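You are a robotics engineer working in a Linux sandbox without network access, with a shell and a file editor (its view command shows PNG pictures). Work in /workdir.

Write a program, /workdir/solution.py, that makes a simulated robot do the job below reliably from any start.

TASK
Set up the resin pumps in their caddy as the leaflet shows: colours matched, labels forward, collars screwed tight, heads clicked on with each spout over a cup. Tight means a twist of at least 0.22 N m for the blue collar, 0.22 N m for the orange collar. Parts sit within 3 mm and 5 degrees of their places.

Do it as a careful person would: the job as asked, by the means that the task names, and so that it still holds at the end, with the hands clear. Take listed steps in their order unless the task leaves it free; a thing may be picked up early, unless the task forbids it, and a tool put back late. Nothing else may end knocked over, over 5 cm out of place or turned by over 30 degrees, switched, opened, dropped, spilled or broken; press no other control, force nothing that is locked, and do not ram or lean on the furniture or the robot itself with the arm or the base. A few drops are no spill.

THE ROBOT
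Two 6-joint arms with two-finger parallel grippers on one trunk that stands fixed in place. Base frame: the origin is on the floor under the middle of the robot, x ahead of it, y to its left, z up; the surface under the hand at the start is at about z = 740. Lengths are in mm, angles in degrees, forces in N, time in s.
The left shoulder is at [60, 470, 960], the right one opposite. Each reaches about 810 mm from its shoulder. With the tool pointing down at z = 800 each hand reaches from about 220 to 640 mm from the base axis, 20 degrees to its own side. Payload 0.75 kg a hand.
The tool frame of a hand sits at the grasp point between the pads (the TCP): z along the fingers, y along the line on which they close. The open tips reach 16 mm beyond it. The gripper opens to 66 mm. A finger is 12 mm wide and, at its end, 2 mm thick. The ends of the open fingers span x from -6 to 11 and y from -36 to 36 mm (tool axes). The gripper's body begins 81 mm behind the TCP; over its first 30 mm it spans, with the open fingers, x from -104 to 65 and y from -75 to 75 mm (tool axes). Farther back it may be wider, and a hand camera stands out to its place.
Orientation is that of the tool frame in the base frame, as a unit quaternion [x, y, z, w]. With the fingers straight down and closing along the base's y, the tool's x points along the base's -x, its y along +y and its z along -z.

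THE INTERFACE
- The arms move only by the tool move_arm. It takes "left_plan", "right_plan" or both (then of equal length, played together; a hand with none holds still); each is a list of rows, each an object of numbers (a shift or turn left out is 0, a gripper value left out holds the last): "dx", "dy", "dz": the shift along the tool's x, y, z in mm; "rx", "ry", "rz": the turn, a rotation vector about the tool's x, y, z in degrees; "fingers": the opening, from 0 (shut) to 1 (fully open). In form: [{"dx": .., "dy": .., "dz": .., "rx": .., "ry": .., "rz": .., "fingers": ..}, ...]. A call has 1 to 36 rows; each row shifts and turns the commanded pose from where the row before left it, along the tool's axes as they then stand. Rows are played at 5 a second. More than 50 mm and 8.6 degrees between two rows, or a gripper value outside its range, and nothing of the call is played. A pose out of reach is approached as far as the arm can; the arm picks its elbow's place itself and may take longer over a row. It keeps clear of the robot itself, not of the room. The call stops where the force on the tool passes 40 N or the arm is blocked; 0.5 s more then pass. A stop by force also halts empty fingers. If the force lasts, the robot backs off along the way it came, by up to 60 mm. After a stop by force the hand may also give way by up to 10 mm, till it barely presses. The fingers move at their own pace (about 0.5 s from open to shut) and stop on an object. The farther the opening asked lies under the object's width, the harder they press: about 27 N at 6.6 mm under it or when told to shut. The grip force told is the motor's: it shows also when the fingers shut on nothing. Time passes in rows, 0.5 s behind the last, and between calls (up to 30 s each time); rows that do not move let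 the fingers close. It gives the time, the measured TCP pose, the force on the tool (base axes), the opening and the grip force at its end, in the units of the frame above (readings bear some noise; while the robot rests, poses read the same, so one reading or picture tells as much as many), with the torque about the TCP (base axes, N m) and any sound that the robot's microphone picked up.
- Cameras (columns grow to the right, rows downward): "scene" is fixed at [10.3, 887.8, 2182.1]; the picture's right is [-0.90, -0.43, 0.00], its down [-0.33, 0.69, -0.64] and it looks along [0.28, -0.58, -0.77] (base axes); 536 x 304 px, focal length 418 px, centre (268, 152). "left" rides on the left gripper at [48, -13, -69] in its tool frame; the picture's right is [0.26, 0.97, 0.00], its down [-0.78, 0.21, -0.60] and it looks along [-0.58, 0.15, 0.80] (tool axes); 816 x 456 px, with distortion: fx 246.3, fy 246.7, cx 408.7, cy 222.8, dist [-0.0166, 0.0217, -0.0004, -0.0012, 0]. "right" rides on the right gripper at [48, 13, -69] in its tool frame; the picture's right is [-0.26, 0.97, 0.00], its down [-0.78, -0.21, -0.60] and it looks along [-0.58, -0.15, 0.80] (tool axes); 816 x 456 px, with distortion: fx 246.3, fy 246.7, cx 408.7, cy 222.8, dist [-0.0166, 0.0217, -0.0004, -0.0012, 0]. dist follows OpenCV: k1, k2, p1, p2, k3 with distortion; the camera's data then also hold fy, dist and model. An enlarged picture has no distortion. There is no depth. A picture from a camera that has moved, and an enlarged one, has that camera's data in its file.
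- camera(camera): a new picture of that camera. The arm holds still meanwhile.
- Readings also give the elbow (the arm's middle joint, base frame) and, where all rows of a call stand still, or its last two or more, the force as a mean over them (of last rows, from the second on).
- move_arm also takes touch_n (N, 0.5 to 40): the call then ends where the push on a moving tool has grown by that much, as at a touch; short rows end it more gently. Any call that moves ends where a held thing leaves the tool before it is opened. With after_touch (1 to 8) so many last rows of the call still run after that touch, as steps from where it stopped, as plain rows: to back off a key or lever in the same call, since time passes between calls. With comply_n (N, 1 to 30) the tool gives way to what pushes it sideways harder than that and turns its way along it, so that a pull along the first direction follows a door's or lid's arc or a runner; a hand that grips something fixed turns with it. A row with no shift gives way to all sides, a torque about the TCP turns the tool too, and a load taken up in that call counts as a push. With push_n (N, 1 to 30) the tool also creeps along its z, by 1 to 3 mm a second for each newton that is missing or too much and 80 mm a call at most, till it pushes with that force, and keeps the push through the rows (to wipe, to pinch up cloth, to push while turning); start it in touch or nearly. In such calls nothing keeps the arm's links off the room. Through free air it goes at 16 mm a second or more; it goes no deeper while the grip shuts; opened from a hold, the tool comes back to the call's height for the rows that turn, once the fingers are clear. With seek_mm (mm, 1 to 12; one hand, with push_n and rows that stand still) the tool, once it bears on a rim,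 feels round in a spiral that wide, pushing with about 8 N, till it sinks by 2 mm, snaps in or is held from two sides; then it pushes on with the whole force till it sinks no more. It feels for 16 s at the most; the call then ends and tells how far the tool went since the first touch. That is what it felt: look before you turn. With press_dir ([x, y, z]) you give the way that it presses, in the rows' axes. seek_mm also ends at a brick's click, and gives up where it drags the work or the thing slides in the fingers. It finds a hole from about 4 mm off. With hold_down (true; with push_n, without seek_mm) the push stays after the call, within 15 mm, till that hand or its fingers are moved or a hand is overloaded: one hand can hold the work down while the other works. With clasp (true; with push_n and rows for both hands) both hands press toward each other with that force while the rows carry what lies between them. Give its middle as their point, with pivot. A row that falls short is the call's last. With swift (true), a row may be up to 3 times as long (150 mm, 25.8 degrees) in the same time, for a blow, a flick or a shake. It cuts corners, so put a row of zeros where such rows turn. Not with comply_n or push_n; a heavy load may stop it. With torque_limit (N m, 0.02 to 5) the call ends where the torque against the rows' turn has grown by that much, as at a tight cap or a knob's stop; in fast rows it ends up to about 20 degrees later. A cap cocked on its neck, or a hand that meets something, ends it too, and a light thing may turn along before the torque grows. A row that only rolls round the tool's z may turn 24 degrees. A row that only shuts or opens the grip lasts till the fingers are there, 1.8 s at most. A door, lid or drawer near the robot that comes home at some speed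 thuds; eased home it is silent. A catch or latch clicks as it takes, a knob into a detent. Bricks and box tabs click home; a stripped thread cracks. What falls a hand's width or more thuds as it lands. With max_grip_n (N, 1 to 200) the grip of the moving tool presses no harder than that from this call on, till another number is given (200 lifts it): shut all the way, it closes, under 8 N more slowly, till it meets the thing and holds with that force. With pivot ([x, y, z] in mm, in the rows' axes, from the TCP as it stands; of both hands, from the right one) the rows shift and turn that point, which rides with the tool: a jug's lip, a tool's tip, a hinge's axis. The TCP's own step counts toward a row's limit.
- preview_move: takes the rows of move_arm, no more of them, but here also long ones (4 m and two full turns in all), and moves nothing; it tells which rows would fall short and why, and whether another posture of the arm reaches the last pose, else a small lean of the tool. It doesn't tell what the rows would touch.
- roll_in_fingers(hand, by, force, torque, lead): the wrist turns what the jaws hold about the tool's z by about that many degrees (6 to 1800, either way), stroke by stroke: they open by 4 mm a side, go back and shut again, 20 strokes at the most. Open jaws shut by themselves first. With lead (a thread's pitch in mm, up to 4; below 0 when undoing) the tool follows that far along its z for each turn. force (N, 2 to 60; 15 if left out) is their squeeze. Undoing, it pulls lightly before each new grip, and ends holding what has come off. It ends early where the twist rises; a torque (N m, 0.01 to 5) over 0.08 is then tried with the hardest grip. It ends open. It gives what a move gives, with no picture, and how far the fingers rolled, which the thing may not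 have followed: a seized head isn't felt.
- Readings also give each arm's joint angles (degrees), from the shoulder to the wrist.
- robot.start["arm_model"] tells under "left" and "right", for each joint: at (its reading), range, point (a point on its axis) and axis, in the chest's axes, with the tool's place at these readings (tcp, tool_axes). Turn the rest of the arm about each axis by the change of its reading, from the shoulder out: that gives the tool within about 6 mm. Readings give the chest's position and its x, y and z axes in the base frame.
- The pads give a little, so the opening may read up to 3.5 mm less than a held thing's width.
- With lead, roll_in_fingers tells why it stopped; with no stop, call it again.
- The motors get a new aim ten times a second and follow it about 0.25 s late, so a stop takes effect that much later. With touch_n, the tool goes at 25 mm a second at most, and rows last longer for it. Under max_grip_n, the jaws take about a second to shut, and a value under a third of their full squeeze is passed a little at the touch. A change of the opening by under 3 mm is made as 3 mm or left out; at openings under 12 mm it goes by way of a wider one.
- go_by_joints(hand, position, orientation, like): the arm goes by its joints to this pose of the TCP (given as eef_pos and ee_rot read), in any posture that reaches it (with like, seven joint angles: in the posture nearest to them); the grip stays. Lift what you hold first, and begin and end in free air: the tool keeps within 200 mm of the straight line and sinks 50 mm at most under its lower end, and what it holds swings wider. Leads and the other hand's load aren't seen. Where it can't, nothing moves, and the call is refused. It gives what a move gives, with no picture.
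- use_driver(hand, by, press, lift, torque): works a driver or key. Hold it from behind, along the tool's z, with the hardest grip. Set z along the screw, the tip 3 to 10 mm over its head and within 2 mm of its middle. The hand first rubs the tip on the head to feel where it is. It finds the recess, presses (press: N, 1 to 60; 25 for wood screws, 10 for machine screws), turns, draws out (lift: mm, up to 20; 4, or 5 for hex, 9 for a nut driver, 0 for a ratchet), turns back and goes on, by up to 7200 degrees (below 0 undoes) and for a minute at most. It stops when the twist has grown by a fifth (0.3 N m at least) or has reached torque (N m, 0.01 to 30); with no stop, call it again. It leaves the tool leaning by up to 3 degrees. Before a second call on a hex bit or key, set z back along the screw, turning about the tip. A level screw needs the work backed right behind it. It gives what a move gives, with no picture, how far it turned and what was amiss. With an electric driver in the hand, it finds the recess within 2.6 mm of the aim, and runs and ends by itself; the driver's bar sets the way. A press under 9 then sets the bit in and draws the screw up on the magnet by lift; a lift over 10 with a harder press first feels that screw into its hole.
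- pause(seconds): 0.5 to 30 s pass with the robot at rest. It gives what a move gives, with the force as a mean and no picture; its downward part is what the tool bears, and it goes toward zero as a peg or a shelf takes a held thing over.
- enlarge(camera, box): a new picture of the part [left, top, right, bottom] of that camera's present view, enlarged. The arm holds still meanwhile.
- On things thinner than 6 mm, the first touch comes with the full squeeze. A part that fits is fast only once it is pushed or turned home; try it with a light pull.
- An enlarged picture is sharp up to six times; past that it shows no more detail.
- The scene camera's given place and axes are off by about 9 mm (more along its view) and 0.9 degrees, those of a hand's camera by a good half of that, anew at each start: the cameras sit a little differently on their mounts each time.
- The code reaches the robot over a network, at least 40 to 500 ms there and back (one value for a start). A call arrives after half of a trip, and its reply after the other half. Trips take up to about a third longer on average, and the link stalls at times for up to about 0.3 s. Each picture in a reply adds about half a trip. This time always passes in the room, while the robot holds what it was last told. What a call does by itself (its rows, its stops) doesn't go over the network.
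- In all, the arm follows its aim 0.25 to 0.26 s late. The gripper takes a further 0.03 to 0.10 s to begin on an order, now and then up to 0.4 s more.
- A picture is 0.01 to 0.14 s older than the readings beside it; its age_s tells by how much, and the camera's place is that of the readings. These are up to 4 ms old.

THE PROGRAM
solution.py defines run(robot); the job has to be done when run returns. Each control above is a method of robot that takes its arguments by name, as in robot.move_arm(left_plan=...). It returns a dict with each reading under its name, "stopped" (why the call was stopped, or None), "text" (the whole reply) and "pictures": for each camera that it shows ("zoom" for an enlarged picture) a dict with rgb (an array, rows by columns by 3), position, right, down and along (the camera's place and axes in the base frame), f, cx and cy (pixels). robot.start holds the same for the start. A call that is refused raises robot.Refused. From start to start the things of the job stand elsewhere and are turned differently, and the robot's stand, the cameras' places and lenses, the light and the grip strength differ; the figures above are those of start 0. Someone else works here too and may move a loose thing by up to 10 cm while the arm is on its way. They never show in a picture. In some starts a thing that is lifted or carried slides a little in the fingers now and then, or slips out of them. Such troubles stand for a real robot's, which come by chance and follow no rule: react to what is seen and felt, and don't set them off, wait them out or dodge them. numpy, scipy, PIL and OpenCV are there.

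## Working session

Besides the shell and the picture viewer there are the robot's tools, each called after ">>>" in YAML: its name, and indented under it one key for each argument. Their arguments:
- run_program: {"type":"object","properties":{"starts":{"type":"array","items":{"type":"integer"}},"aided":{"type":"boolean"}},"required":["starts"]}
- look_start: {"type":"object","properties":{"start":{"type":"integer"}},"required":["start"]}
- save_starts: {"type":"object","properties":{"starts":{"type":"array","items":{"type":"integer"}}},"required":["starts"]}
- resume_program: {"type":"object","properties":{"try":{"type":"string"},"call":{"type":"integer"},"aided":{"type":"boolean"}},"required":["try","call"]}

Start 0 reads:
time: 0.0
left_eef_pos: [345.7, 66.6, 984.4]
left_ee_rot: [0.003, 1.0, 0.01, -0.008]
left_force: [-0.2, 0.1, -0.7]
left_ft_torque: [-0.02, 0.02, 0.0]
left_gripper_width: 65.9
left_finger_force: 0.1
left_joint angles: [54.6, 29.4, 0.0, 62.1, 0.1, 89.9, 54.2]
left_elbow: [175.0, 307.0, 1192.0]
right_eef_pos: [387.0, -275.8, 1063.2]
right_ee_rot: [-0.002, 1.0, -0.005, -0.01]
right_force: [0.0, 1.2, -0.1]
right_ft_torque: [0.02, -0.01, -0.01]
right_gripper_width: 65.9
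right_finger_force: 0.0
right_joint angles: [30.7, 4.9, 0.0, 83.4, 0.0, 93.0, 30.5]
right_elbow: [132.9, -427.1, 1254.2]
chest position: [0.0, 0.1, 960.1]
chest axes: [[1.0, 0.0, 0.0], [0.0, 1.0, 0.0], [0.0, 0.0, 1.0]]
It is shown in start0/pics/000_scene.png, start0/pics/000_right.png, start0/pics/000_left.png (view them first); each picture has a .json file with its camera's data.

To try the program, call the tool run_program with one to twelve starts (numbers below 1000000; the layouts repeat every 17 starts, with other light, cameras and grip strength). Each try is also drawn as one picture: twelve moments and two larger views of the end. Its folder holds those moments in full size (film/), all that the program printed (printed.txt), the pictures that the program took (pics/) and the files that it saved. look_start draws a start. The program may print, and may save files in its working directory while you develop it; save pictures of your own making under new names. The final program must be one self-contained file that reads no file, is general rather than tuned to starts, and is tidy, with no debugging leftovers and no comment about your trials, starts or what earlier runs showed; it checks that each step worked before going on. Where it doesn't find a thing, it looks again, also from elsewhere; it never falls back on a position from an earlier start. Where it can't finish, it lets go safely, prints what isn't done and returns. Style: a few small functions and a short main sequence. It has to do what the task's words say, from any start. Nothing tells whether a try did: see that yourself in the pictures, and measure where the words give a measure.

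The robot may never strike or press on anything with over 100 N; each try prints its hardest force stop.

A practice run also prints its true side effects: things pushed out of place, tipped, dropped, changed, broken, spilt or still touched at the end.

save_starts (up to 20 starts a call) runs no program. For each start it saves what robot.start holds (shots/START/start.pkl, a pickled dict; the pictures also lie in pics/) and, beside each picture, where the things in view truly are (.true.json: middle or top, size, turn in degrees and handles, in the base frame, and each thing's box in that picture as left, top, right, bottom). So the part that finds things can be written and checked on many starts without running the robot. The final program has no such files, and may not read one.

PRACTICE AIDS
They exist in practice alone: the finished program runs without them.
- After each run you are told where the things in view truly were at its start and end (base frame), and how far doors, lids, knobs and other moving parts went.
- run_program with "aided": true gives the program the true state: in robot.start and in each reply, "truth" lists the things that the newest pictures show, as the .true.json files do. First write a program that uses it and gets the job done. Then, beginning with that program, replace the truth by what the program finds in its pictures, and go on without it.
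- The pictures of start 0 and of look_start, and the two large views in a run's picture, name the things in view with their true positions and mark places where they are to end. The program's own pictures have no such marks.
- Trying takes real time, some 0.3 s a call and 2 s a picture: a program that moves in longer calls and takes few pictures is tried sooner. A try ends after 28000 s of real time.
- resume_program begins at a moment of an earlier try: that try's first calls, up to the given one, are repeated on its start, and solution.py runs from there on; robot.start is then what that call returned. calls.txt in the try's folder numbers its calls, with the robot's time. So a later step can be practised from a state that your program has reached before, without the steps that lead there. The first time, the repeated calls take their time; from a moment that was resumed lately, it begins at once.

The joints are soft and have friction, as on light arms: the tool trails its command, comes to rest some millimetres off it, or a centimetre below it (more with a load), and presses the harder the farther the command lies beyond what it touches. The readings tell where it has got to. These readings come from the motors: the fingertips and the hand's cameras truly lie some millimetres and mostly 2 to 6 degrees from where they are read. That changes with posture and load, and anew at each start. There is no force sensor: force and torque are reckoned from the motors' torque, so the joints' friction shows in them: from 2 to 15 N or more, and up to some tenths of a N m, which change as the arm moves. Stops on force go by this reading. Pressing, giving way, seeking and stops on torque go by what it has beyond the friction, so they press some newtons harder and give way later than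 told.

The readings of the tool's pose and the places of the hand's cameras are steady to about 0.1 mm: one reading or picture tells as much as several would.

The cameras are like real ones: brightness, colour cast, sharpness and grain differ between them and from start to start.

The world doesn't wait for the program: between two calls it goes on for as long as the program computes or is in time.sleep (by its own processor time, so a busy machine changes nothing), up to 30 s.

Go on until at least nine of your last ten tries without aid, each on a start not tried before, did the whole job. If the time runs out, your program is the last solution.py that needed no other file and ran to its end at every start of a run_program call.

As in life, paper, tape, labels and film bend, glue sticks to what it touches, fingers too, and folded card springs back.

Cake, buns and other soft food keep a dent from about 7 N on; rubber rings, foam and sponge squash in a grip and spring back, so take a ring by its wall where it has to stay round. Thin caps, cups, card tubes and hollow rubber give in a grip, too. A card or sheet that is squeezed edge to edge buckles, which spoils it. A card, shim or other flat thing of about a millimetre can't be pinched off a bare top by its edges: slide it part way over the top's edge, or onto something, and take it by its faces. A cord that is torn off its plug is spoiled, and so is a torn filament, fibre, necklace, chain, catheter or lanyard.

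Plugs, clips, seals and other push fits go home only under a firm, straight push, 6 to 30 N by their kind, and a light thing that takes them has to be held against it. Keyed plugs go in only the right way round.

```bash
cd /workdir; ls -laR . | head -50; cat start0/pics/*.json; nproc; free -g; python3 -V
```

```text
.:
total 16
drwxr-xr-x  4 agent agent 4096 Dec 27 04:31 .
drwxr-xr-x 22 root  root  4096 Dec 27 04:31 ..
drwxr-xr-x  2 agent agent 4096 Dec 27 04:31 pics
drwxr-xr-x  3 agent agent 4096 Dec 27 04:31 start0

./pics:
total 8
drwxr-xr-x 2 agent agent 4096 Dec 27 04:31 .
drwxr-xr-x 4 agent agent 4096 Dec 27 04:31 ..

./start0:
total 12
drwxr-xr-x 3 agent agent 4096 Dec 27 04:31 .
drwxr-xr-x 4 agent agent 4096 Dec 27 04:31 ..
drwxr-xr-x 2 agent agent 4096 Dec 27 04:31 pics

./start0/pics:
total 1376
drwxr-xr-x 2 agent agent   4096 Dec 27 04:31 .
drwxr-xr-x 3 agent agent   4096 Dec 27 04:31 ..
-rw-r--r-- 1 agent agent    274 Jan  1  1970 000_left.json
-rw-r--r-- 1 agent agent 556531 Jan  1  1970 000_left.png
-rw-r--r-- 1 agent agent    279 Jan  1  1970 000_right.json
-rw-r--r-- 1 agent agent 571556 Jan  1  1970 000_right.png
-rw-r--r-- 1 agent agent    195 Jan  1  1970 000_scene.json
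-rw-r--r-- 1 agent agent 255856 Jan  1  1970 000_scene.png
{"position": [298.9, 53.1, 1053.9], "right": [-0.2479, 0.9686, 0.0217], "down": [0.787, 0.1882, 0.5875], "along": [0.5649, 0.1627, -0.8089], "f": 246.3, "cx": 408.7, "cy": 222.8, "fy": 246.7, "dist": [-0.0166, 0.0217, -0.0004, -0.0012, 0], "model": "radial", "age_s": 0.052}{"position": [340.4, -261.8, 1132.8], "right": [0.2539, 0.9671, -0.0159], "down": [0.7878, -0.1972, 0.5835], "along": [0.5612, -0.1606, -0.8119], "f": 246.3, "cx": 408.7, "cy": 222.8, "fy": 246.7, "dist": [-0.0166, 0.0217, -0.0004, -0.0012, 0], "model": "radial", "age_s": 0.039}{"position": [10.3, 887.8, 2182.1], "right": [-0.9016, -0.4325, 0.0], "down": [-0.3319, 0.692, -0.6411], "along": [0.2773, -0.5781, -0.7674], "f": 417.6, "cx": 268.0, "cy": 152.0, "age_s": 0.087}2
               total        used        free      shared  buff/cache   available
Mem:               3           0           3           0           0           3
Swap:              0           0           0
Python 3.13.15
```

View /workdir/start0/pics/000_scene.png

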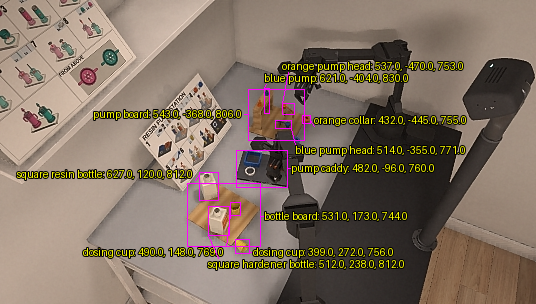

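View /workdir/start0/pics/000_right.png

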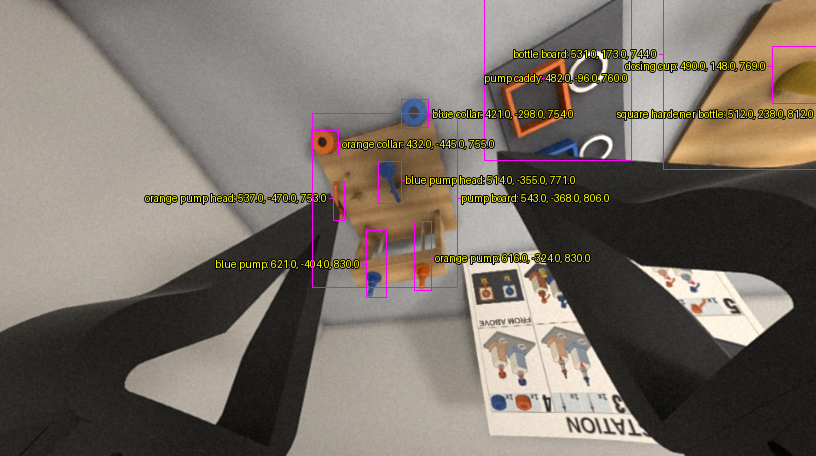

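View /workdir/start0/pics/000_left.png

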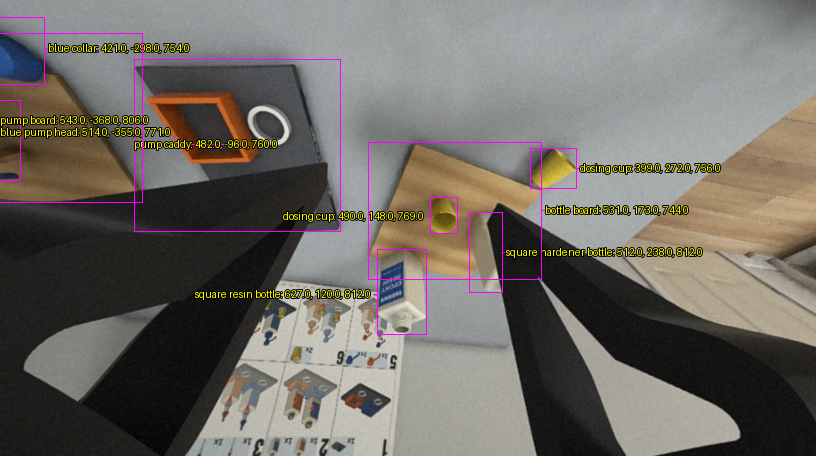

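>>> save_starts:
  starts: [0,1,2,3,4,5,6,7,8,9,10,11,12,13,14,15,16]

```text
shots/0: start.pkl, pics/000_scene.true.json, pics/000_right.true.json, pics/000_left.true.json
shots/1: start.pkl, pics/000_scene.true.json, pics/000_right.true.json, pics/000_left.true.json
shots/2: start.pkl, pics/000_scene.true.json, pics/000_right.true.json, pics/000_left.true.json
shots/3: start.pkl, pics/000_scene.true.json, pics/000_right.true.json, pics/000_left.true.json
shots/4: start.pkl, pics/000_scene.true.json, pics/000_right.true.json, pics/000_left.true.json
shots/5: start.pkl, pics/000_scene.true.json, pics/000_right.true.json, pics/000_left.true.json
shots/6: start.pkl, pics/000_scene.true.json, pics/000_right.true.json, pics/000_left.true.json
shots/7: start.pkl, pics/000_scene.true.json, pics/000_right.true.json, pics/000_left.true.json
shots/8: start.pkl, pics/000_scene.true.json, pics/000_right.true.json, pics/000_left.true.json
shots/9: start.pkl, pics/000_scene.true.json, pics/000_right.true.json, pics/000_left.true.json
shots/10: start.pkl, pics/000_scene.true.json, pics/000_right.true.json, pics/000_left.true.json
shots/11: start.pkl, pics/000_scene.true.json, pics/000_right.true.json, pics/000_left.true.json
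shots/12: start.pkl, pics/000_scene.true.json, pics/000_right.true.json, pics/000_left.true.json
shots/13: start.pkl, pics/000_scene.true.json, pics/000_right.true.json, pics/000_left.true.json
shots/14: start.pkl, pics/000_scene.true.json, pics/000_right.true.json, pics/000_left.true.json
shots/15: start.pkl, pics/000_scene.true.json, pics/000_right.true.json, pics/000_left.true.json
shots/16: start.pkl, pics/000_scene.true.json, pics/000_right.true.json, pics/000_left.true.json
```

```bash
cd /workdir; ls -R shots/0; cat shots/0/pics/000_scene.true.json; echo; python3 -c "
import pickle
d=pickle.load(open('shots/0/start.pkl','rb'))
for k,v in d.items():
    if k=='pictures':
        for c,p in v.items(): print(c,{a:(b.shape if a=='rgb' else b) for a,b in p.items()})
    else: print(k,':',v)
"; pip list 2>/dev/null
```

```text
shots/0:
pics
start.pkl

shots/0/pics:
000_left.json
000_left.png
000_left.true.json
000_right.json
000_right.png
000_right.true.json
000_scene.json
000_scene.png
000_scene.true.json
{"time_s": 0.0, "things": [{"name": "pump caddy", "centre": [482.0, -96.0, 760.0], "size": [220.0, 150.0, 40.0], "yaw": -165.0, "tilt": 0, "foot_top_z": [740.0, 780.0], "box": [236, 150, 287, 187]}, {"name": "square resin bottle", "centre": [627.0, 120.0, 812.0], "size": [56.0, 56.0, 128.0], "yaw": -43.0, "tilt": 0, "foot_top_z": [748.0, 876.0], "box": [199, 172, 218, 200]}, {"name": "blue pump", "centre": [621.0, -404.0, 830.0], "size": [26.0, 26.0, 156.0], "yaw": -87.0, "tilt": 0, "foot_top_z": [752.0, 908.0], "box": [264, 88, 269, 113]}, {"name": "dosing cup", "centre": [490.0, 148.0, 769.0], "size": [38.0, 38.0, 42.0], "yaw": -107.0, "tilt": 0, "foot_top_z": [748.0, 790.0], "box": [230, 202, 240, 215]}, {"name": "square hardener bottle", "centre": [512.0, 238.0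, 812.0], "size": [56.0, 56.0, 128.0], "yaw": -83.0, "tilt": 0, "foot_top_z": [748.0, 876.0], "box": [208, 206, 229, 235]}, {"name": "orange pump", "centre": [616.0, -324.0, 830.0], "size": [26.0, 26.0, 156.0], "yaw": -87.0, "tilt": 0, "foot_top_z": [752.0, 908.0]}, {"name": "dosing cup", "centre": [399.0, 272.0, 756.0], "size": [38.0, 38.0, 42.0], "yaw": 65.0, "tilt": 84, "foot_top_z": [727.0, 785.0], "box": [235, 239, 249, 253]}, {"name": "blue collar", "centre": [421.0, -298.0, 754.0], "size": [36.0, 36.0, 18.0], "yaw": 157.0, "tilt": 19, "foot_top_z": [738.0, 770.0]}, {"name": "blue pump head", "centre": [514.0, -355.0, 771.0], "size": [26.0, 78.0, 25.0], "yaw": 93.0, "tilt": 1, "foot_top_z": [758.0, 784.0], "box": [275, 120, 291, 128]}, {"name": "orange collar", "centre": [432.0, -445.0, 755.0], "size": [36.0, 36.0, 18.0], "yaw": 174.0, "tilt": 23, "foot_top_z": [739.0, 771.0], "box": [302, 115, 310, 123]}, {"name": "orange pump head", "centre": [537.0, -470.0, 753.0], "size": [26.0, 78.0, 25.0], "yaw": -111.0, "tilt": 0, "foot_top_z": [740.0, 766.0], "box": [282, 103, 294, 114]}, {"name": "bottle board", "centre": [531.0, 173.0, 744.0], "size": [200.0, 220.0, 8.0], "yaw": -97.0, "tilt": 0, "foot_top_z": [740.0, 748.0], "box": [187, 183, 260, 246]}, {"name": "pump board", "centre": [543.0, -368.0, 806.0], "size": [200.0, 220.0, 132.0], "yaw": -87.0, "tilt": 0, "foot_top_z": [740.0, 872.0], "box": [248, 89, 304, 140]}]}
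stopped : None
text : time: 0.0
left_eef_pos: [345.7, 66.6, 984.4]
left_ee_rot: [0.003, 1.0, 0.01, -0.008]
left_force: [-0.2, 0.1, -0.7]
left_ft_torque: [-0.02, 0.02, 0.0]
left_gripper_width: 65.9
left_finger_force: 0.1
left_joint angles: [54.6, 29.4, 0.0, 62.1, 0.1, 89.9, 54.2]
left_elbow: [175.0, 307.0, 1192.0]
right_eef_pos: [387.0, -275.8, 1063.2]
right_ee_rot: [-0.002, 1.0, -0.005, -0.01]
right_force: [0.0, 1.2, -0.1]
right_ft_torque: [0.02, -0.01, -0.01]
right_gripper_width: 65.9
right_finger_force: 0.0
right_joint angles: [30.7, 4.9, 0.0, 83.4, 0.0, 93.0, 30.5]
right_elbow: [132.9, -427.1, 1254.2]
chest position: [0.0, 0.1, 960.1]
chest axes: [[1.0, 0.0, 0.0], [0.0, 1.0, 0.0], [0.0, 0.0, 1.0]]
time : 0.0
left_eef_pos : [345.7, 66.6, 984.4]
left_ee_rot : [0.003, 1.0, 0.01, -0.008]
left_force : [-0.2, 0.1, -0.7]
left_ft_torque : [-0.02, 0.02, 0.0]
left_gripper_width : 65.9
left_finger_force : 0.1
left_joint angles : [54.6, 29.4, 0.0, 62.1, 0.1, 89.9, 54.2]
left_elbow : [175.0, 307.0, 1192.0]
right_eef_pos : [387.0, -275.8, 1063.2]
right_ee_rot : [-0.002, 1.0, -0.005, -0.01]
right_force : [0.0, 1.2, -0.1]
right_ft_torque : [0.02, -0.01, -0.01]
right_gripper_width : 65.9
right_finger_force : 0.0
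right_joint angles : [30.7, 4.9, 0.0, 83.4, 0.0, 93.0, 30.5]
right_elbow : [132.9, -427.1, 1254.2]
chest position : [0.0, 0.1, 960.1]
chest axes : [[1.0, 0.0, 0.0], [0.0, 1.0, 0.0], [0.0, 0.0, 1.0]]
scene {'position': array([  10.3,  887.8, 2182.1]), 'right': array([-0.9016, -0.4325,  0.    ]), 'down': array([-0.3319,  0.692 , -0.6411]), 'along': array([ 0.2773, -0.5781, -0.7674]), 'f': 417.6, 'cx': 268.0, 'cy': 152.0, 'age_s': 0.087, 'rgb': (304, 536, 3)}
right {'position': array([ 340.4, -261.8, 1132.8]), 'right': array([ 0.2539,  0.9671, -0.0159]), 'down': array([ 0.7878, -0.1972,  0.5835]), 'along': array([ 0.5612, -0.1606, -0.8119]), 'f': 246.3, 'cx': 408.7, 'cy': 222.8, 'fy': 246.7, 'dist': array([-0.0166,  0.0217, -0.0004, -0.0012,  0.    ]), 'model': 'radial', 'age_s': 0.039, 'rgb': (456, 816, 3)}
left {'position': array([ 298.9,   53.1, 1053.9]), 'right': array([-0.2479,  0.9686,  0.0217]), 'down': array([0.787 , 0.1882, 0.5875]), 'along': array([ 0.5649,  0.1627, -0.8089]), 'f': 246.3, 'cx': 408.7, 'cy': 222.8, 'fy': 246.7, 'dist': array([-0.0166,  0.0217, -0.0004, -0.0012,  0.    ]), 'model': 'radial', 'age_s': 0.052, 'rgb': (456, 816, 3)}
arm_model : {'left': {'at': [54.63, 29.45, 0.0, 62.09, 0.1, 89.88, 54.17], 'range': [[-175.0, 175.0], [-104.0, 70.0], [0.0, 0.0], [2.0, 178.0], [-175.0, 175.0], [-105.0, 126.0], [-175.0, 175.0]], 'point': [[60.0, 470.0, -48.1], [60.0, 470.0, 0.0], [60.0, 470.0, 0.0], [175.4, 307.4, 232.0], [291.1, 144.4, 226.6], [349.0, 62.9, 223.9], [347.3, 64.9, 119.2]], 'axis': [[0.0, 0.0, -1.0], [0.8155, 0.5788, 0.0], [0.0, 0.0, 0.0], [0.8155, 0.5788, 0.0], [-0.5786, 0.8152, 0.0267], [0.8154, 0.5789, -0.0017], [0.0157, -0.0191, 0.9997]], 'slides': [False, False, False, False, False, False, False], 'tcp': [345.9, 66.7, 24.3], 'tool_axes':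 [[-0.9999, 0.007, 0.015], [0.0073, 0.9998, 0.019], [-0.0149, 0.0191, -0.9997]]}, 'right': {'at': [30.7, 4.87, 0.0, 83.42, 0.03, 92.97, 30.47], 'range': [[-175.0, 175.0], [-104.0, 70.0], [0.0, 0.0], [2.0, 178.0], [-175.0, 175.0], [-105.0, 126.0], [-175.0, 175.0]], 'point': [[60.0, -470.0, -48.0], [60.0, -470.0, 0.0], [60.0, -470.0, 0.0], [132.9, -426.7, 293.9], [304.8, -324.6, 299.8], [390.8, -273.6, 302.8], [388.8, -274.7, 198.1]], 'axis': [[0.0, 0.0, 1.0], [-0.5105, 0.8599, 0.0], [0.0, 0.0, 0.0], [-0.5105, 0.8599, 0.0], [0.8595, 0.5102, 0.0298], [-0.5105, 0.8599, 0.0006], [-0.0193, -0.0107, -0.9998]], 'slides': [False, False, False, False, False, False, False], 'tcp': [387.0, -275.8, 103.1], 'tool_axes': [[-0.9998, -0.0031, 0.0185], [-0.0033, 0.9999, -0.0107], [-0.0185, -0.0107, -0.9998]]}}
```

```bash
cd /workdir; python3 -c "
import numpy, scipy, cv2, PIL
print(numpy.__version__, scipy.__version__, cv2.__version__, PIL.__version__)
import importlib
for m in ['torch','sklearn','matplotlib','mujoco','numba','skimage']:
    try: importlib.import_module(m); print(m,'ok')
    except Exception as e: print(m,'no')
"; which gcc g++ cc
python3 -c "
import json
for s in range(17):
    T={}
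    for c in ['scene','left','right']:
        for t in json.load(open(f'shots/{s}/pics/000_{c}.true.json'))['things']:
            T[(t['name'],tuple(t['centre']))]=t
    print('---',s)
    for k,t in sorted(T.items()): print('  ',t['name'],t['centre'],t['size'],t['yaw'],t['tilt'],{a:b for a,b in t.items() if a not in ('name','centre','size','yaw','tilt','box','foot_top_z')} or '')
"
```

```text
2.3.5 1.16.1 4.12.0 12.3.0
torch no
sklearn no
matplotlib no
mujoco ok
numba no
skimage no
--- 0
   blue collar [421.0, -298.0, 754.0] [36.0, 36.0, 18.0] 157.0 19 
   blue pump [621.0, -404.0, 830.0] [26.0, 26.0, 156.0] -87.0 0 
   blue pump head [514.0, -355.0, 771.0] [26.0, 78.0, 25.0] 93.0 1 
   bottle board [531.0, 173.0, 744.0] [200.0, 220.0, 8.0] -97.0 0 
   dosing cup [399.0, 272.0, 756.0] [38.0, 38.0, 42.0] 65.0 84 
   dosing cup [490.0, 148.0, 769.0] [38.0, 38.0, 42.0] -107.0 0 
   orange collar [432.0, -445.0, 755.0] [36.0, 36.0, 18.0] 174.0 23 
   orange pump [616.0, -324.0, 830.0] [26.0, 26.0, 156.0] -87.0 0 
   orange pump head [537.0, -470.0, 753.0] [26.0, 78.0, 25.0] -111.0 0 
   pump board [543.0, -368.0, 806.0] [200.0, 220.0, 132.0] -87.0 0 
   pump caddy [482.0, -96.0, 760.0] [220.0, 150.0, 40.0] -165.0 0 
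   square hardener bottle [512.0, 238.0, 812.0] [56.0, 56.0, 128.0] -83.0 0 
   square resin bottle [627.0, 120.0, 812.0] [56.0, 56.0, 128.0] -43.0 0 
--- 1
   blue collar [495.0, -413.0, 757.0] [36.0, 36.0, 18.0] -9.0 0 
   blue pump [540.0, -423.0, 830.0] [26.0, 26.0, 156.0] -98.0 0 
   blue pump head [327.0, -396.0, 753.0] [26.0, 78.0, 25.0] -77.0 15 
   bottle board [516.0, 150.0, 744.0] [200.0, 220.0, 8.0] -91.0 0 
   dosing cup [372.0, 95.0, 756.0] [38.0, 38.0, 42.0] 79.0 83 
   dosing cup [494.0, 193.0, 769.0] [38.0, 38.0, 42.0] 168.0 0 
   orange collar [400.0, -319.0, 757.0] [36.0, 36.0, 18.0] 132.0 0 
   orange pump [551.0, -343.0, 830.0] [26.0, 26.0, 156.0] -98.0 0 
   orange pump head [399.0, -522.0, 752.0] [26.0, 78.0, 25.0] -107.0 180 
   pump board [471.0, -373.0, 806.0] [200.0, 220.0, 132.0] -98.0 0 
   pump caddy [535.0, -86.0, 760.0] [220.0, 150.0, 40.0] -87.0 0 
   square hardener bottle [417.0, 208.0, 812.0] [56.0, 56.0, 128.0] 36.0 0 
   square resin bottle [691.0, 128.0, 768.0] [56.0, 56.0, 128.0] -94.0 90 
--- 2
   blue collar [634.0, -446.0, 757.0] [36.0, 36.0, 18.0] 133.0 0 
   blue pump [642.0, -388.0, 830.0] [26.0, 26.0, 156.0] -93.0 0 
   blue pump head [501.0, -327.0, 758.0] [26.0, 78.0, 25.0] -123.0 9 
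   dosing cup [456.0, 58.0, 769.0] [38.0, 38.0, 42.0] -93.0 0 
   dosing cup [497.0, 142.0, 769.0] [38.0, 38.0, 42.0] 81.0 0 
   orange collar [458.0, -250.0, 754.0] [36.0, 36.0, 18.0] -85.0 21 
   orange pump [647.0, -308.0, 830.0] [26.0, 26.0, 156.0] -93.0 0 
   orange pump head [558.0, -413.0, 758.0] [26.0, 78.0, 25.0] 108.0 9 
   pump board [570.0, -343.0, 806.0] [200.0, 220.0, 132.0] -93.0 0 
   pump caddy [625.0, -94.0, 760.0] [220.0, 150.0, 40.0] -103.0 0 
   square hardener bottle [610.0, 238.0, 812.0] [56.0, 56.0, 128.0] -111.0 0 
   square resin bottle [670.0, 126.0, 812.0] [56.0, 56.0, 128.0] 176.0 0 
--- 3
   blue collar [421.0, -449.0, 754.0] [36.0, 36.0, 18.0] -71.0 20 
   blue pump [598.0, -381.0, 830.0] [26.0, 26.0, 156.0] -86.0 0 
   blue pump head [501.0, -381.0, 760.0] [26.0, 78.0, 25.0] -71.0 180 
   bottle board [507.0, 154.0, 744.0] [200.0, 220.0, 8.0] -97.0 0 
   dosing cup [371.0, 195.0, 756.0] [38.0, 38.0, 42.0] 50.0 83 
   dosing cup [462.0, 64.0, 769.0] [38.0, 38.0, 42.0] -40.0 0 
   orange collar [514.0, -271.0, 757.0] [36.0, 36.0, 18.0] -67.0 0 
   orange pump [594.0, -301.0, 830.0] [26.0, 26.0, 156.0] -86.0 0 
   orange pump head [496.0, -408.0, 771.0] [26.0, 78.0, 25.0] 94.0 1 
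   pump board [521.0, -346.0, 806.0] [200.0, 220.0, 132.0] -86.0 0 
   pump caddy [537.0, -101.0, 760.0] [220.0, 150.0, 40.0] -89.0 0 
   square hardener bottle [619.0, 232.0, 812.0] [56.0, 56.0, 128.0] 50.0 0 
   square resin bottle [479.0, 187.0, 812.0] [56.0, 56.0, 128.0] 87.0 0 
--- 4
   blue collar [562.0, -188.0, 755.0] [36.0, 36.0, 18.0] -146.0 22 
   blue pump [621.0, -330.0, 830.0] [26.0, 26.0, 156.0] -85.0 0 
   blue pump head [491.0, -297.0, 758.0] [26.0, 78.0, 25.0] 94.0 9 
   bottle board [512.0, 212.0, 744.0] [200.0, 220.0, 8.0] -102.0 0 
   dosing cup [423.0, 140.0, 769.0] [38.0, 38.0, 42.0] 19.0 0 
   dosing cup [435.0, 273.0, 769.0] [38.0, 38.0, 42.0] -27.0 0 
   orange collar [420.0, -234.0, 755.0] [36.0, 36.0, 18.0] -176.0 22 
   orange pump [614.0, -250.0, 830.0] [26.0, 26.0, 156.0] -85.0 0 
   orange pump head [519.0, -359.0, 771.0] [26.0, 78.0, 25.0] 95.0 1 
   pump board [542.0, -296.0, 806.0] [200.0, 220.0, 132.0] -85.0 0 
   pump caddy [536.0, -50.0, 760.0] [220.0, 150.0, 40.0] -10.0 0 
   square hardener bottle [529.0, 219.0, 812.0] [56.0, 56.0, 128.0] -13.0 0 
   square resin bottle [586.0, 122.0, 812.0] [56.0, 56.0, 128.0] 122.0 0 
--- 5
   blue collar [520.0, -268.0, 757.0] [36.0, 36.0, 18.0] -35.0 0 
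   blue pump [570.0, -397.0, 830.0] [26.0, 26.0, 156.0] -88.0 0 
   blue pump head [379.0, -377.0, 752.0] [26.0, 78.0, 25.0] 174.0 90 
   bottle board [467.0, 161.0, 744.0] [200.0, 220.0, 8.0] -71.0 0 
   dosing cup [460.0, 142.0, 769.0] [38.0, 38.0, 42.0] 104.0 0 
   dosing cup [563.0, 91.0, 769.0] [38.0, 38.0, 42.0] 45.0 0 
   orange collar [609.0, -450.0, 754.0] [36.0, 36.0, 18.0] 21.0 19 
   orange pump [568.0, -317.0, 830.0] [26.0, 26.0, 156.0] -88.0 0 
   orange pump head [441.0, -512.0, 752.0] [26.0, 78.0, 25.0] -67.0 180 
   pump board [494.0, -359.0, 806.0] [200.0, 220.0, 132.0] -88.0 0 
   pump caddy [518.0, -95.0, 760.0] [220.0, 150.0, 40.0] -90.0 0 
   square hardener bottle [470.0, 252.0, 812.0] [56.0, 56.0, 128.0] -117.0 0 
   square resin bottle [664.0, 181.0, 768.0] [56.0, 56.0, 128.0] -8.0 90 
--- 6
   blue collar [535.0, -282.0, 757.0] [36.0, 36.0, 18.0] -93.0 0 
   blue pump [595.0, -391.0, 830.0] [26.0, 26.0, 156.0] -93.0 0 
   blue pump head [501.0, -366.0, 758.0] [26.0, 78.0, 25.0] 99.0 9 
   bottle board [517.0, 140.0, 744.0] [200.0, 220.0, 8.0] -92.0 0 
   dosing cup [448.0, 220.0, 769.0] [38.0, 38.0, 42.0] -8.0 0 
   dosing cup [451.0, 126.0, 769.0] [38.0, 38.0, 42.0] 10.0 0 
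   orange collar [400.0, -409.0, 754.0] [36.0, 36.0, 18.0] -21.0 20 
   orange pump [599.0, -311.0, 830.0] [26.0, 26.0, 156.0] -93.0 0 
   orange pump head [506.0, -443.0, 755.0] [26.0, 78.0, 25.0] -63.0 18 
   pump board [522.0, -347.0, 806.0] [200.0, 220.0, 132.0] -93.0 0 
   pump caddy [576.0, -98.0, 760.0] [220.0, 150.0, 40.0] 84.0 0 
   square hardener bottle [617.0, 224.0, 812.0] [56.0, 56.0, 128.0] -111.0 0 
   square resin bottle [550.0, 118.0, 812.0] [56.0, 56.0, 128.0] -60.0 0 
--- 7
   blue collar [625.0, -253.0, 753.0] [36.0, 36.0, 18.0] -168.0 16 
   blue pump [593.0, -394.0, 830.0] [26.0, 26.0, 156.0] -86.0 0 
   blue pump head [537.0, -407.0, 758.0] [26.0, 78.0, 25.0] 180.0 9 
   bottle board [538.0, 168.0, 744.0] [200.0, 220.0, 8.0] -91.0 0 
   dosing cup [457.0, 255.0, 769.0] [38.0, 38.0, 42.0] -179.0 0 
   dosing cup [474.0, 147.0, 769.0] [38.0, 38.0, 42.0] -172.0 0 
   orange collar [401.0, -379.0, 755.0] [36.0, 36.0, 18.0] 128.0 23 
   orange pump [588.0, -314.0, 830.0] [26.0, 26.0, 156.0] -86.0 0 
   orange pump head [454.0, -493.0, 753.0] [26.0, 78.0, 25.0] -16.0 15 
   pump board [516.0, -359.0, 806.0] [200.0, 220.0, 132.0] -86.0 0 
   pump caddy [518.0, -95.0, 760.0] [220.0, 150.0, 40.0] -90.0 0 
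   square hardener bottle [571.0, 215.0, 812.0] [56.0, 56.0, 128.0] -114.0 0 
   square resin bottle [618.0, 80.0, 812.0] [56.0, 56.0, 128.0] 1.0 0 
--- 8
   blue collar [406.0, -361.0, 757.0] [36.0, 36.0, 18.0] -135.0 0 
   blue pump [587.0, -401.0, 830.0] [26.0, 26.0, 156.0] -91.0 0 
   blue pump head [514.0, -355.0, 768.0] [26.0, 78.0, 25.0] -118.0 13 
   bottle board [518.0, 150.0, 744.0] [200.0, 220.0, 8.0] -90.0 0 
   dosing cup [371.0, 257.0, 756.0] [38.0, 38.0, 42.0] -96.0 84 
   dosing cup [472.0, 66.0, 769.0] [38.0, 38.0, 42.0] -104.0 0 
   orange collar [465.0, -261.0, 757.0] [36.0, 36.0, 18.0] 126.0 0 
   orange pump [589.0, -321.0, 830.0] [26.0, 26.0, 156.0] -91.0 0 
   orange pump head [427.0, -524.0, 752.0] [26.0, 78.0, 25.0] 102.0 180 
   pump board [513.0, -360.0, 806.0] [200.0, 220.0, 132.0] -91.0 0 
   pump caddy [518.0, -95.0, 760.0] [220.0, 150.0, 40.0] -90.0 0 
   square hardener bottle [531.0, 345.0, 768.0] [56.0, 56.0, 128.0] -89.0 90 
   square resin bottle [599.0, 62.0, 812.0] [56.0, 56.0, 128.0] 75.0 0 
--- 9
   blue collar [466.0, -394.0, 754.0] [36.0, 36.0, 18.0] -111.0 20 
   blue pump [632.0, -344.0, 830.0] [26.0, 26.0, 156.0] -97.0 0 
   blue pump head [535.0, -278.0, 771.0] [26.0, 78.0, 25.0] 83.0 1 
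   bottle board [584.0, 201.0, 744.0] [200.0, 220.0, 8.0] -100.0 0 
   dosing cup [442.0, 242.0, 756.0] [38.0, 38.0, 42.0] 117.0 83 
   dosing cup [523.0, 307.0, 769.0] [38.0, 38.0, 42.0] -54.0 0 
   orange collar [462.0, -236.0, 757.0] [36.0, 36.0, 18.0] 99.0 0 
   orange pump [641.0, -265.0, 830.0] [26.0, 26.0, 156.0] -97.0 0 
   orange pump head [500.0, -330.0, 758.0] [26.0, 78.0, 25.0] -127.0 9 
   pump board [562.0, -296.0, 806.0] [200.0, 220.0, 132.0] -97.0 0 
   pump caddy [584.0, -39.0, 760.0] [220.0, 150.0, 40.0] 20.0 0 
   square hardener bottle [651.0, 312.0, 809.0] [56.0, 56.0, 128.0] -133.0 10 
   square resin bottle [550.0, 172.0, 812.0] [56.0, 56.0, 128.0] 172.0 0 
--- 10
   blue collar [619.0, -269.0, 754.0] [36.0, 36.0, 18.0] -168.0 19 
   blue pump [589.0, -403.0, 830.0] [26.0, 26.0, 156.0] -86.0 0 
   blue pump head [412.0, -385.0, 758.0] [26.0, 78.0, 25.0] 19.0 9 
   bottle board [501.0, 157.0, 744.0] [200.0, 220.0, 8.0] -80.0 0 
   dosing cup [405.0, 74.0, 769.0] [38.0, 38.0, 42.0] 103.0 0 
   dosing cup [438.0, 281.0, 756.0] [38.0, 38.0, 42.0] -168.0 83 
   orange collar [399.0, -290.0, 757.0] [36.0, 36.0, 18.0] 70.0 0 
   orange pump [584.0, -323.0, 830.0] [26.0, 26.0, 156.0] -86.0 0 
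   orange pump head [558.0, -497.0, 753.0] [26.0, 78.0, 25.0] 20.0 14 
   pump board [512.0, -368.0, 806.0] [200.0, 220.0, 132.0] -86.0 0 
   pump caddy [547.0, -99.0, 760.0] [220.0, 150.0, 40.0] -93.0 0 
   square hardener bottle [552.0, 252.0, 812.0] [56.0, 56.0, 128.0] 139.0 0 
   square resin bottle [470.0, 165.0, 812.0] [56.0, 56.0, 128.0] -145.0 0 
--- 11
   blue collar [402.0, -257.0, 754.0] [36.0, 36.0, 18.0] -13.0 20 
   blue pump [595.0, -378.0, 830.0] [26.0, 26.0, 156.0] -85.0 0 
   blue pump head [369.0, -458.0, 752.0] [26.0, 78.0, 25.0] -138.0 180 
   bottle board [507.0, 137.0, 744.0] [200.0, 220.0, 8.0] -94.0 0 
   dosing cup [415.0, 212.0, 769.0] [38.0, 38.0, 42.0] -12.0 0 
   dosing cup [474.0, 111.0, 769.0] [38.0, 38.0, 42.0] -56.0 0 
   leaflet [762.0, -18.0, 873.0] [420.0, 193.0, 265.0] -89.0 0 
   orange collar [602.0, -443.0, 755.0] [36.0, 36.0, 18.0] 12.0 24 
   orange pump [588.0, -298.0, 830.0] [26.0, 26.0, 156.0] -85.0 0 
   orange pump head [515.0, -400.0, 769.0] [26.0, 78.0, 25.0] -64.0 16 
   pump board [517.0, -344.0, 806.0] [200.0, 220.0, 132.0] -85.0 0 
   pump caddy [570.0, -106.0, 760.0] [220.0, 150.0, 40.0] -90.0 0 
   square hardener bottle [495.0, 236.0, 812.0] [56.0, 56.0, 128.0] 156.0 0 
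   square resin bottle [579.0, 102.0, 812.0] [56.0, 56.0, 128.0] -85.0 0 
--- 12
   blue collar [551.0, -210.0, 757.0] [36.0, 36.0, 18.0] -90.0 0 
   blue pump [616.0, -315.0, 830.0] [26.0, 26.0, 156.0] -90.0 0 
   blue pump head [512.0, -260.0, 771.0] [26.0, 78.0, 25.0] 90.0 1 
   bottle board [518.0, 200.0, 744.0] [200.0, 220.0, 8.0] -90.0 0 
   dosing cup [378.0, 155.0, 756.0] [38.0, 38.0, 42.0] 98.0 83 
   dosing cup [500.0, 252.0, 769.0] [38.0, 38.0, 42.0] 73.0 0 
   orange collar [460.0, -204.0, 757.0] [36.0, 36.0, 18.0] -122.0 0 
   orange pump [616.0, -235.0, 830.0] [26.0, 26.0, 156.0] -90.0 0 
   orange pump head [525.0, -361.0, 753.0] [26.0, 78.0, 25.0] 148.0 0 
   pump board [541.0, -275.0, 806.0] [200.0, 220.0, 132.0] -90.0 0 
   pump caddy [535.0, -36.0, 760.0] [220.0, 150.0, 40.0] -26.0 0 
   square hardener bottle [642.0, 384.0, 768.0] [56.0, 56.0, 128.0] -25.0 90 
   square resin bottle [582.0, 136.0, 812.0] [56.0, 56.0, 128.0] -72.0 0 
--- 13
   blue collar [399.0, -403.0, 754.0] [36.0, 36.0, 18.0] 63.0 17 
   blue pump [595.0, -388.0, 830.0] [26.0, 26.0, 156.0] -89.0 0 
   blue pump head [477.0, -346.0, 758.0] [26.0, 78.0, 25.0] 170.0 9 
   bottle board [539.0, 168.0, 744.0] [200.0, 220.0, 8.0] -85.0 0 
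   dosing cup [390.0, 258.0, 756.0] [38.0, 38.0, 42.0] -87.0 83 
   dosing cup [541.0, 197.0, 769.0] [38.0, 38.0, 42.0] -46.0 0 
   orange collar [454.0, -263.0, 757.0] [36.0, 36.0, 18.0] 99.0 0 
   orange pump [593.0, -308.0, 830.0] [26.0, 26.0, 156.0] -89.0 0 
   orange pump head [561.0, -456.0, 755.0] [26.0, 78.0, 25.0] 54.0 18 
   pump board [519.0, -350.0, 806.0] [200.0, 220.0, 132.0] -89.0 0 
   pump caddy [541.0, -92.0, 760.0] [220.0, 150.0, 40.0] -98.0 0 
   square hardener bottle [626.0, 258.0, 812.0] [56.0, 56.0, 128.0] 126.0 0 
   square resin bottle [488.0, 94.0, 812.0] [56.0, 56.0, 128.0] 40.0 0 
--- 14
   blue collar [544.0, -366.0, 757.0] [36.0, 36.0, 18.0] 169.0 0 
   blue pump [605.0, -387.0, 830.0] [26.0, 26.0, 156.0] -81.0 0 
   blue pump head [619.0, -442.0, 753.0] [26.0, 78.0, 25.0] 125.0 0 
   bottle board [505.0, 155.0, 744.0] [200.0, 220.0, 8.0] -88.0 0 
   dosing cup [407.0, 82.0, 769.0] [38.0, 38.0, 42.0] -62.0 0 
   dosing cup [499.0, 251.0, 769.0] [38.0, 38.0, 42.0] 75.0 0 
   orange collar [456.0, -304.0, 757.0] [36.0, 36.0, 18.0] -81.0 0 
   orange pump [593.0, -308.0, 830.0] [26.0, 26.0, 156.0] -81.0 0 
   orange pump head [463.0, -448.0, 758.0] [26.0, 78.0, 25.0] -112.0 9 
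   pump board [525.0, -359.0, 806.0] [200.0, 220.0, 132.0] -81.0 0 
   pump caddy [564.0, -98.0, 760.0] [220.0, 150.0, 40.0] -110.0 0 
   square hardener bottle [604.0, 245.0, 812.0] [56.0, 56.0, 128.0] 53.0 0 
   square resin bottle [593.0, 119.0, 812.0] [56.0, 56.0, 128.0] -13.0 0 
--- 15
   blue collar [635.0, -234.0, 753.0] [36.0, 36.0, 18.0] -159.0 16 
   blue pump [603.0, -383.0, 830.0] [26.0, 26.0, 156.0] -90.0 0 
   blue pump head [357.0, -311.0, 752.0] [26.0, 78.0, 25.0] 144.0 180 
   bottle board [505.0, 146.0, 744.0] [200.0, 220.0, 8.0] -88.0 0 
   dosing cup [484.0, 243.0, 769.0] [38.0, 38.0, 42.0] -18.0 0 
   dosing cup [531.0, 63.0, 769.0] [38.0, 38.0, 42.0] -89.0 0 
   orange collar [592.0, -436.0, 757.0] [36.0, 36.0, 18.0] 109.0 0 
   orange pump [602.0, -303.0, 830.0] [26.0, 26.0, 156.0] -90.0 0 
   orange pump head [505.0, -456.0, 752.0] [26.0, 78.0, 25.0] 31.0 90 
   pump board [528.0, -343.0, 806.0] [200.0, 220.0, 132.0] -90.0 0 
   pump caddy [517.0, -94.0, 760.0] [220.0, 150.0, 40.0] -91.0 0 
   square hardener bottle [614.0, 188.0, 812.0] [56.0, 56.0, 128.0] -86.0 0 
   square resin bottle [668.0, 106.0, 791.0] [56.0, 56.0, 128.0] -91.0 64 
--- 16
   blue collar [559.0, -343.0, 757.0] [36.0, 36.0, 18.0] -42.0 0 
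   blue pump [624.0, -394.0, 830.0] [26.0, 26.0, 156.0] -92.0 0 
   blue pump head [391.0, -250.0, 752.0] [26.0, 78.0, 25.0] -18.0 180 
   bottle board [524.0, 152.0, 744.0] [200.0, 220.0, 8.0] -92.0 0 
   dosing cup [384.0, 135.0, 756.0] [38.0, 38.0, 42.0] -75.0 83 
   dosing cup [516.0, 83.0, 769.0] [38.0, 38.0, 42.0] -123.0 0 
   orange collar [432.0, -375.0, 754.0] [36.0, 36.0, 18.0] -140.0 21 
   orange pump [626.0, -314.0, 830.0] [26.0, 26.0, 156.0] -92.0 0 
   orange pump head [510.0, -446.0, 754.0] [26.0, 78.0, 25.0] 43.0 100 
   pump board [550.0, -352.0, 806.0] [200.0, 220.0, 132.0] -92.0 0 
   pump caddy [503.0, -78.0, 760.0] [220.0, 150.0, 40.0] 170.0 0 
   square hardener bottle [590.0, 239.0, 812.0] [56.0, 56.0, 128.0] -140.0 0 
   square resin bottle [496.0, 193.0, 812.0] [56.0, 56.0, 128.0] -126.0 0 which: no gcc in (/usr/local/sbin:/usr/local/bin:/usr/sbin:/usr/bin:/sbin:/bin)
which: no g++ in (/usr/local/sbin:/usr/local/bin:/usr/sbin:/usr/bin:/sbin:/bin)
which: no cc in (/usr/local/sbin:/usr/local/bin:/usr/sbin:/usr/bin:/sbin:/bin)
```

>>> look_start:
  start: 1

```text
time: 0.0
left_eef_pos: [351.9, 5.7, 983.6]
left_ee_rot: [0.003, 1.0, 0.01, -0.007]
left_force: [0.7, -2.3, 0.5]
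left_ft_torque: [0.07, 0.03, -0.03]
left_gripper_width: 66.1
left_finger_force: 0.1
left_joint angles: [57.8, 47.0, 0.0, 31.1, 0.1, 103.4, 57.5]
left_elbow: [198.0, 249.7, 1121.0]
right_eef_pos: [314.5, -276.0, 1077.3]
right_ee_rot: [-0.001, 1.0, -0.005, -0.007]
right_force: [0.6, -0.2, -0.4]
right_ft_torque: [0.0, -0.02, 0.01]
right_gripper_width: 66.1
right_finger_force: 0.2
right_joint angles: [37.3, -6.8, 0.0, 94.5, 0.0, 93.3, 37.2]
right_elbow: [79.0, -456.0, 1264.9]
chest position: [0.1, -0.0, 959.9]
chest axes: [[1.0, 0.0004, 0.0], [-0.0004, 1.0, 0.0], [0.0, 0.0, 1.0]]
pictures: runs/002_start1/pics/000_scene.png, runs/002_start1/pics/000_right.png, runs/002_start1/pics/000_left.png
```

```bash
cd /workdir; mkdir -p v; python3 -c "
import cv2,numpy as np
for g,ss in enumerate([range(0,4),range(4,8),range(8,12),range(12,16)]):
    rows=[]
    for s in ss:
        r=[cv2.imread(f'shots/{s}/pics/000_{c}.png') for c in ['left','right']]
        rows.append(np.hstack(r))
    cv2.imwrite(f'v/m{g}.png',np.vstack(rows))
rows=[]
for a in range(4):
    rows.append(np.hstack([cv2.imread(f'shots/{a*4+b}/pics/000_scene.png') for b in range(4)]))
cv2.imwrite('v/sc.png',np.vstack(rows))
"
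```

```text
(no output)
```

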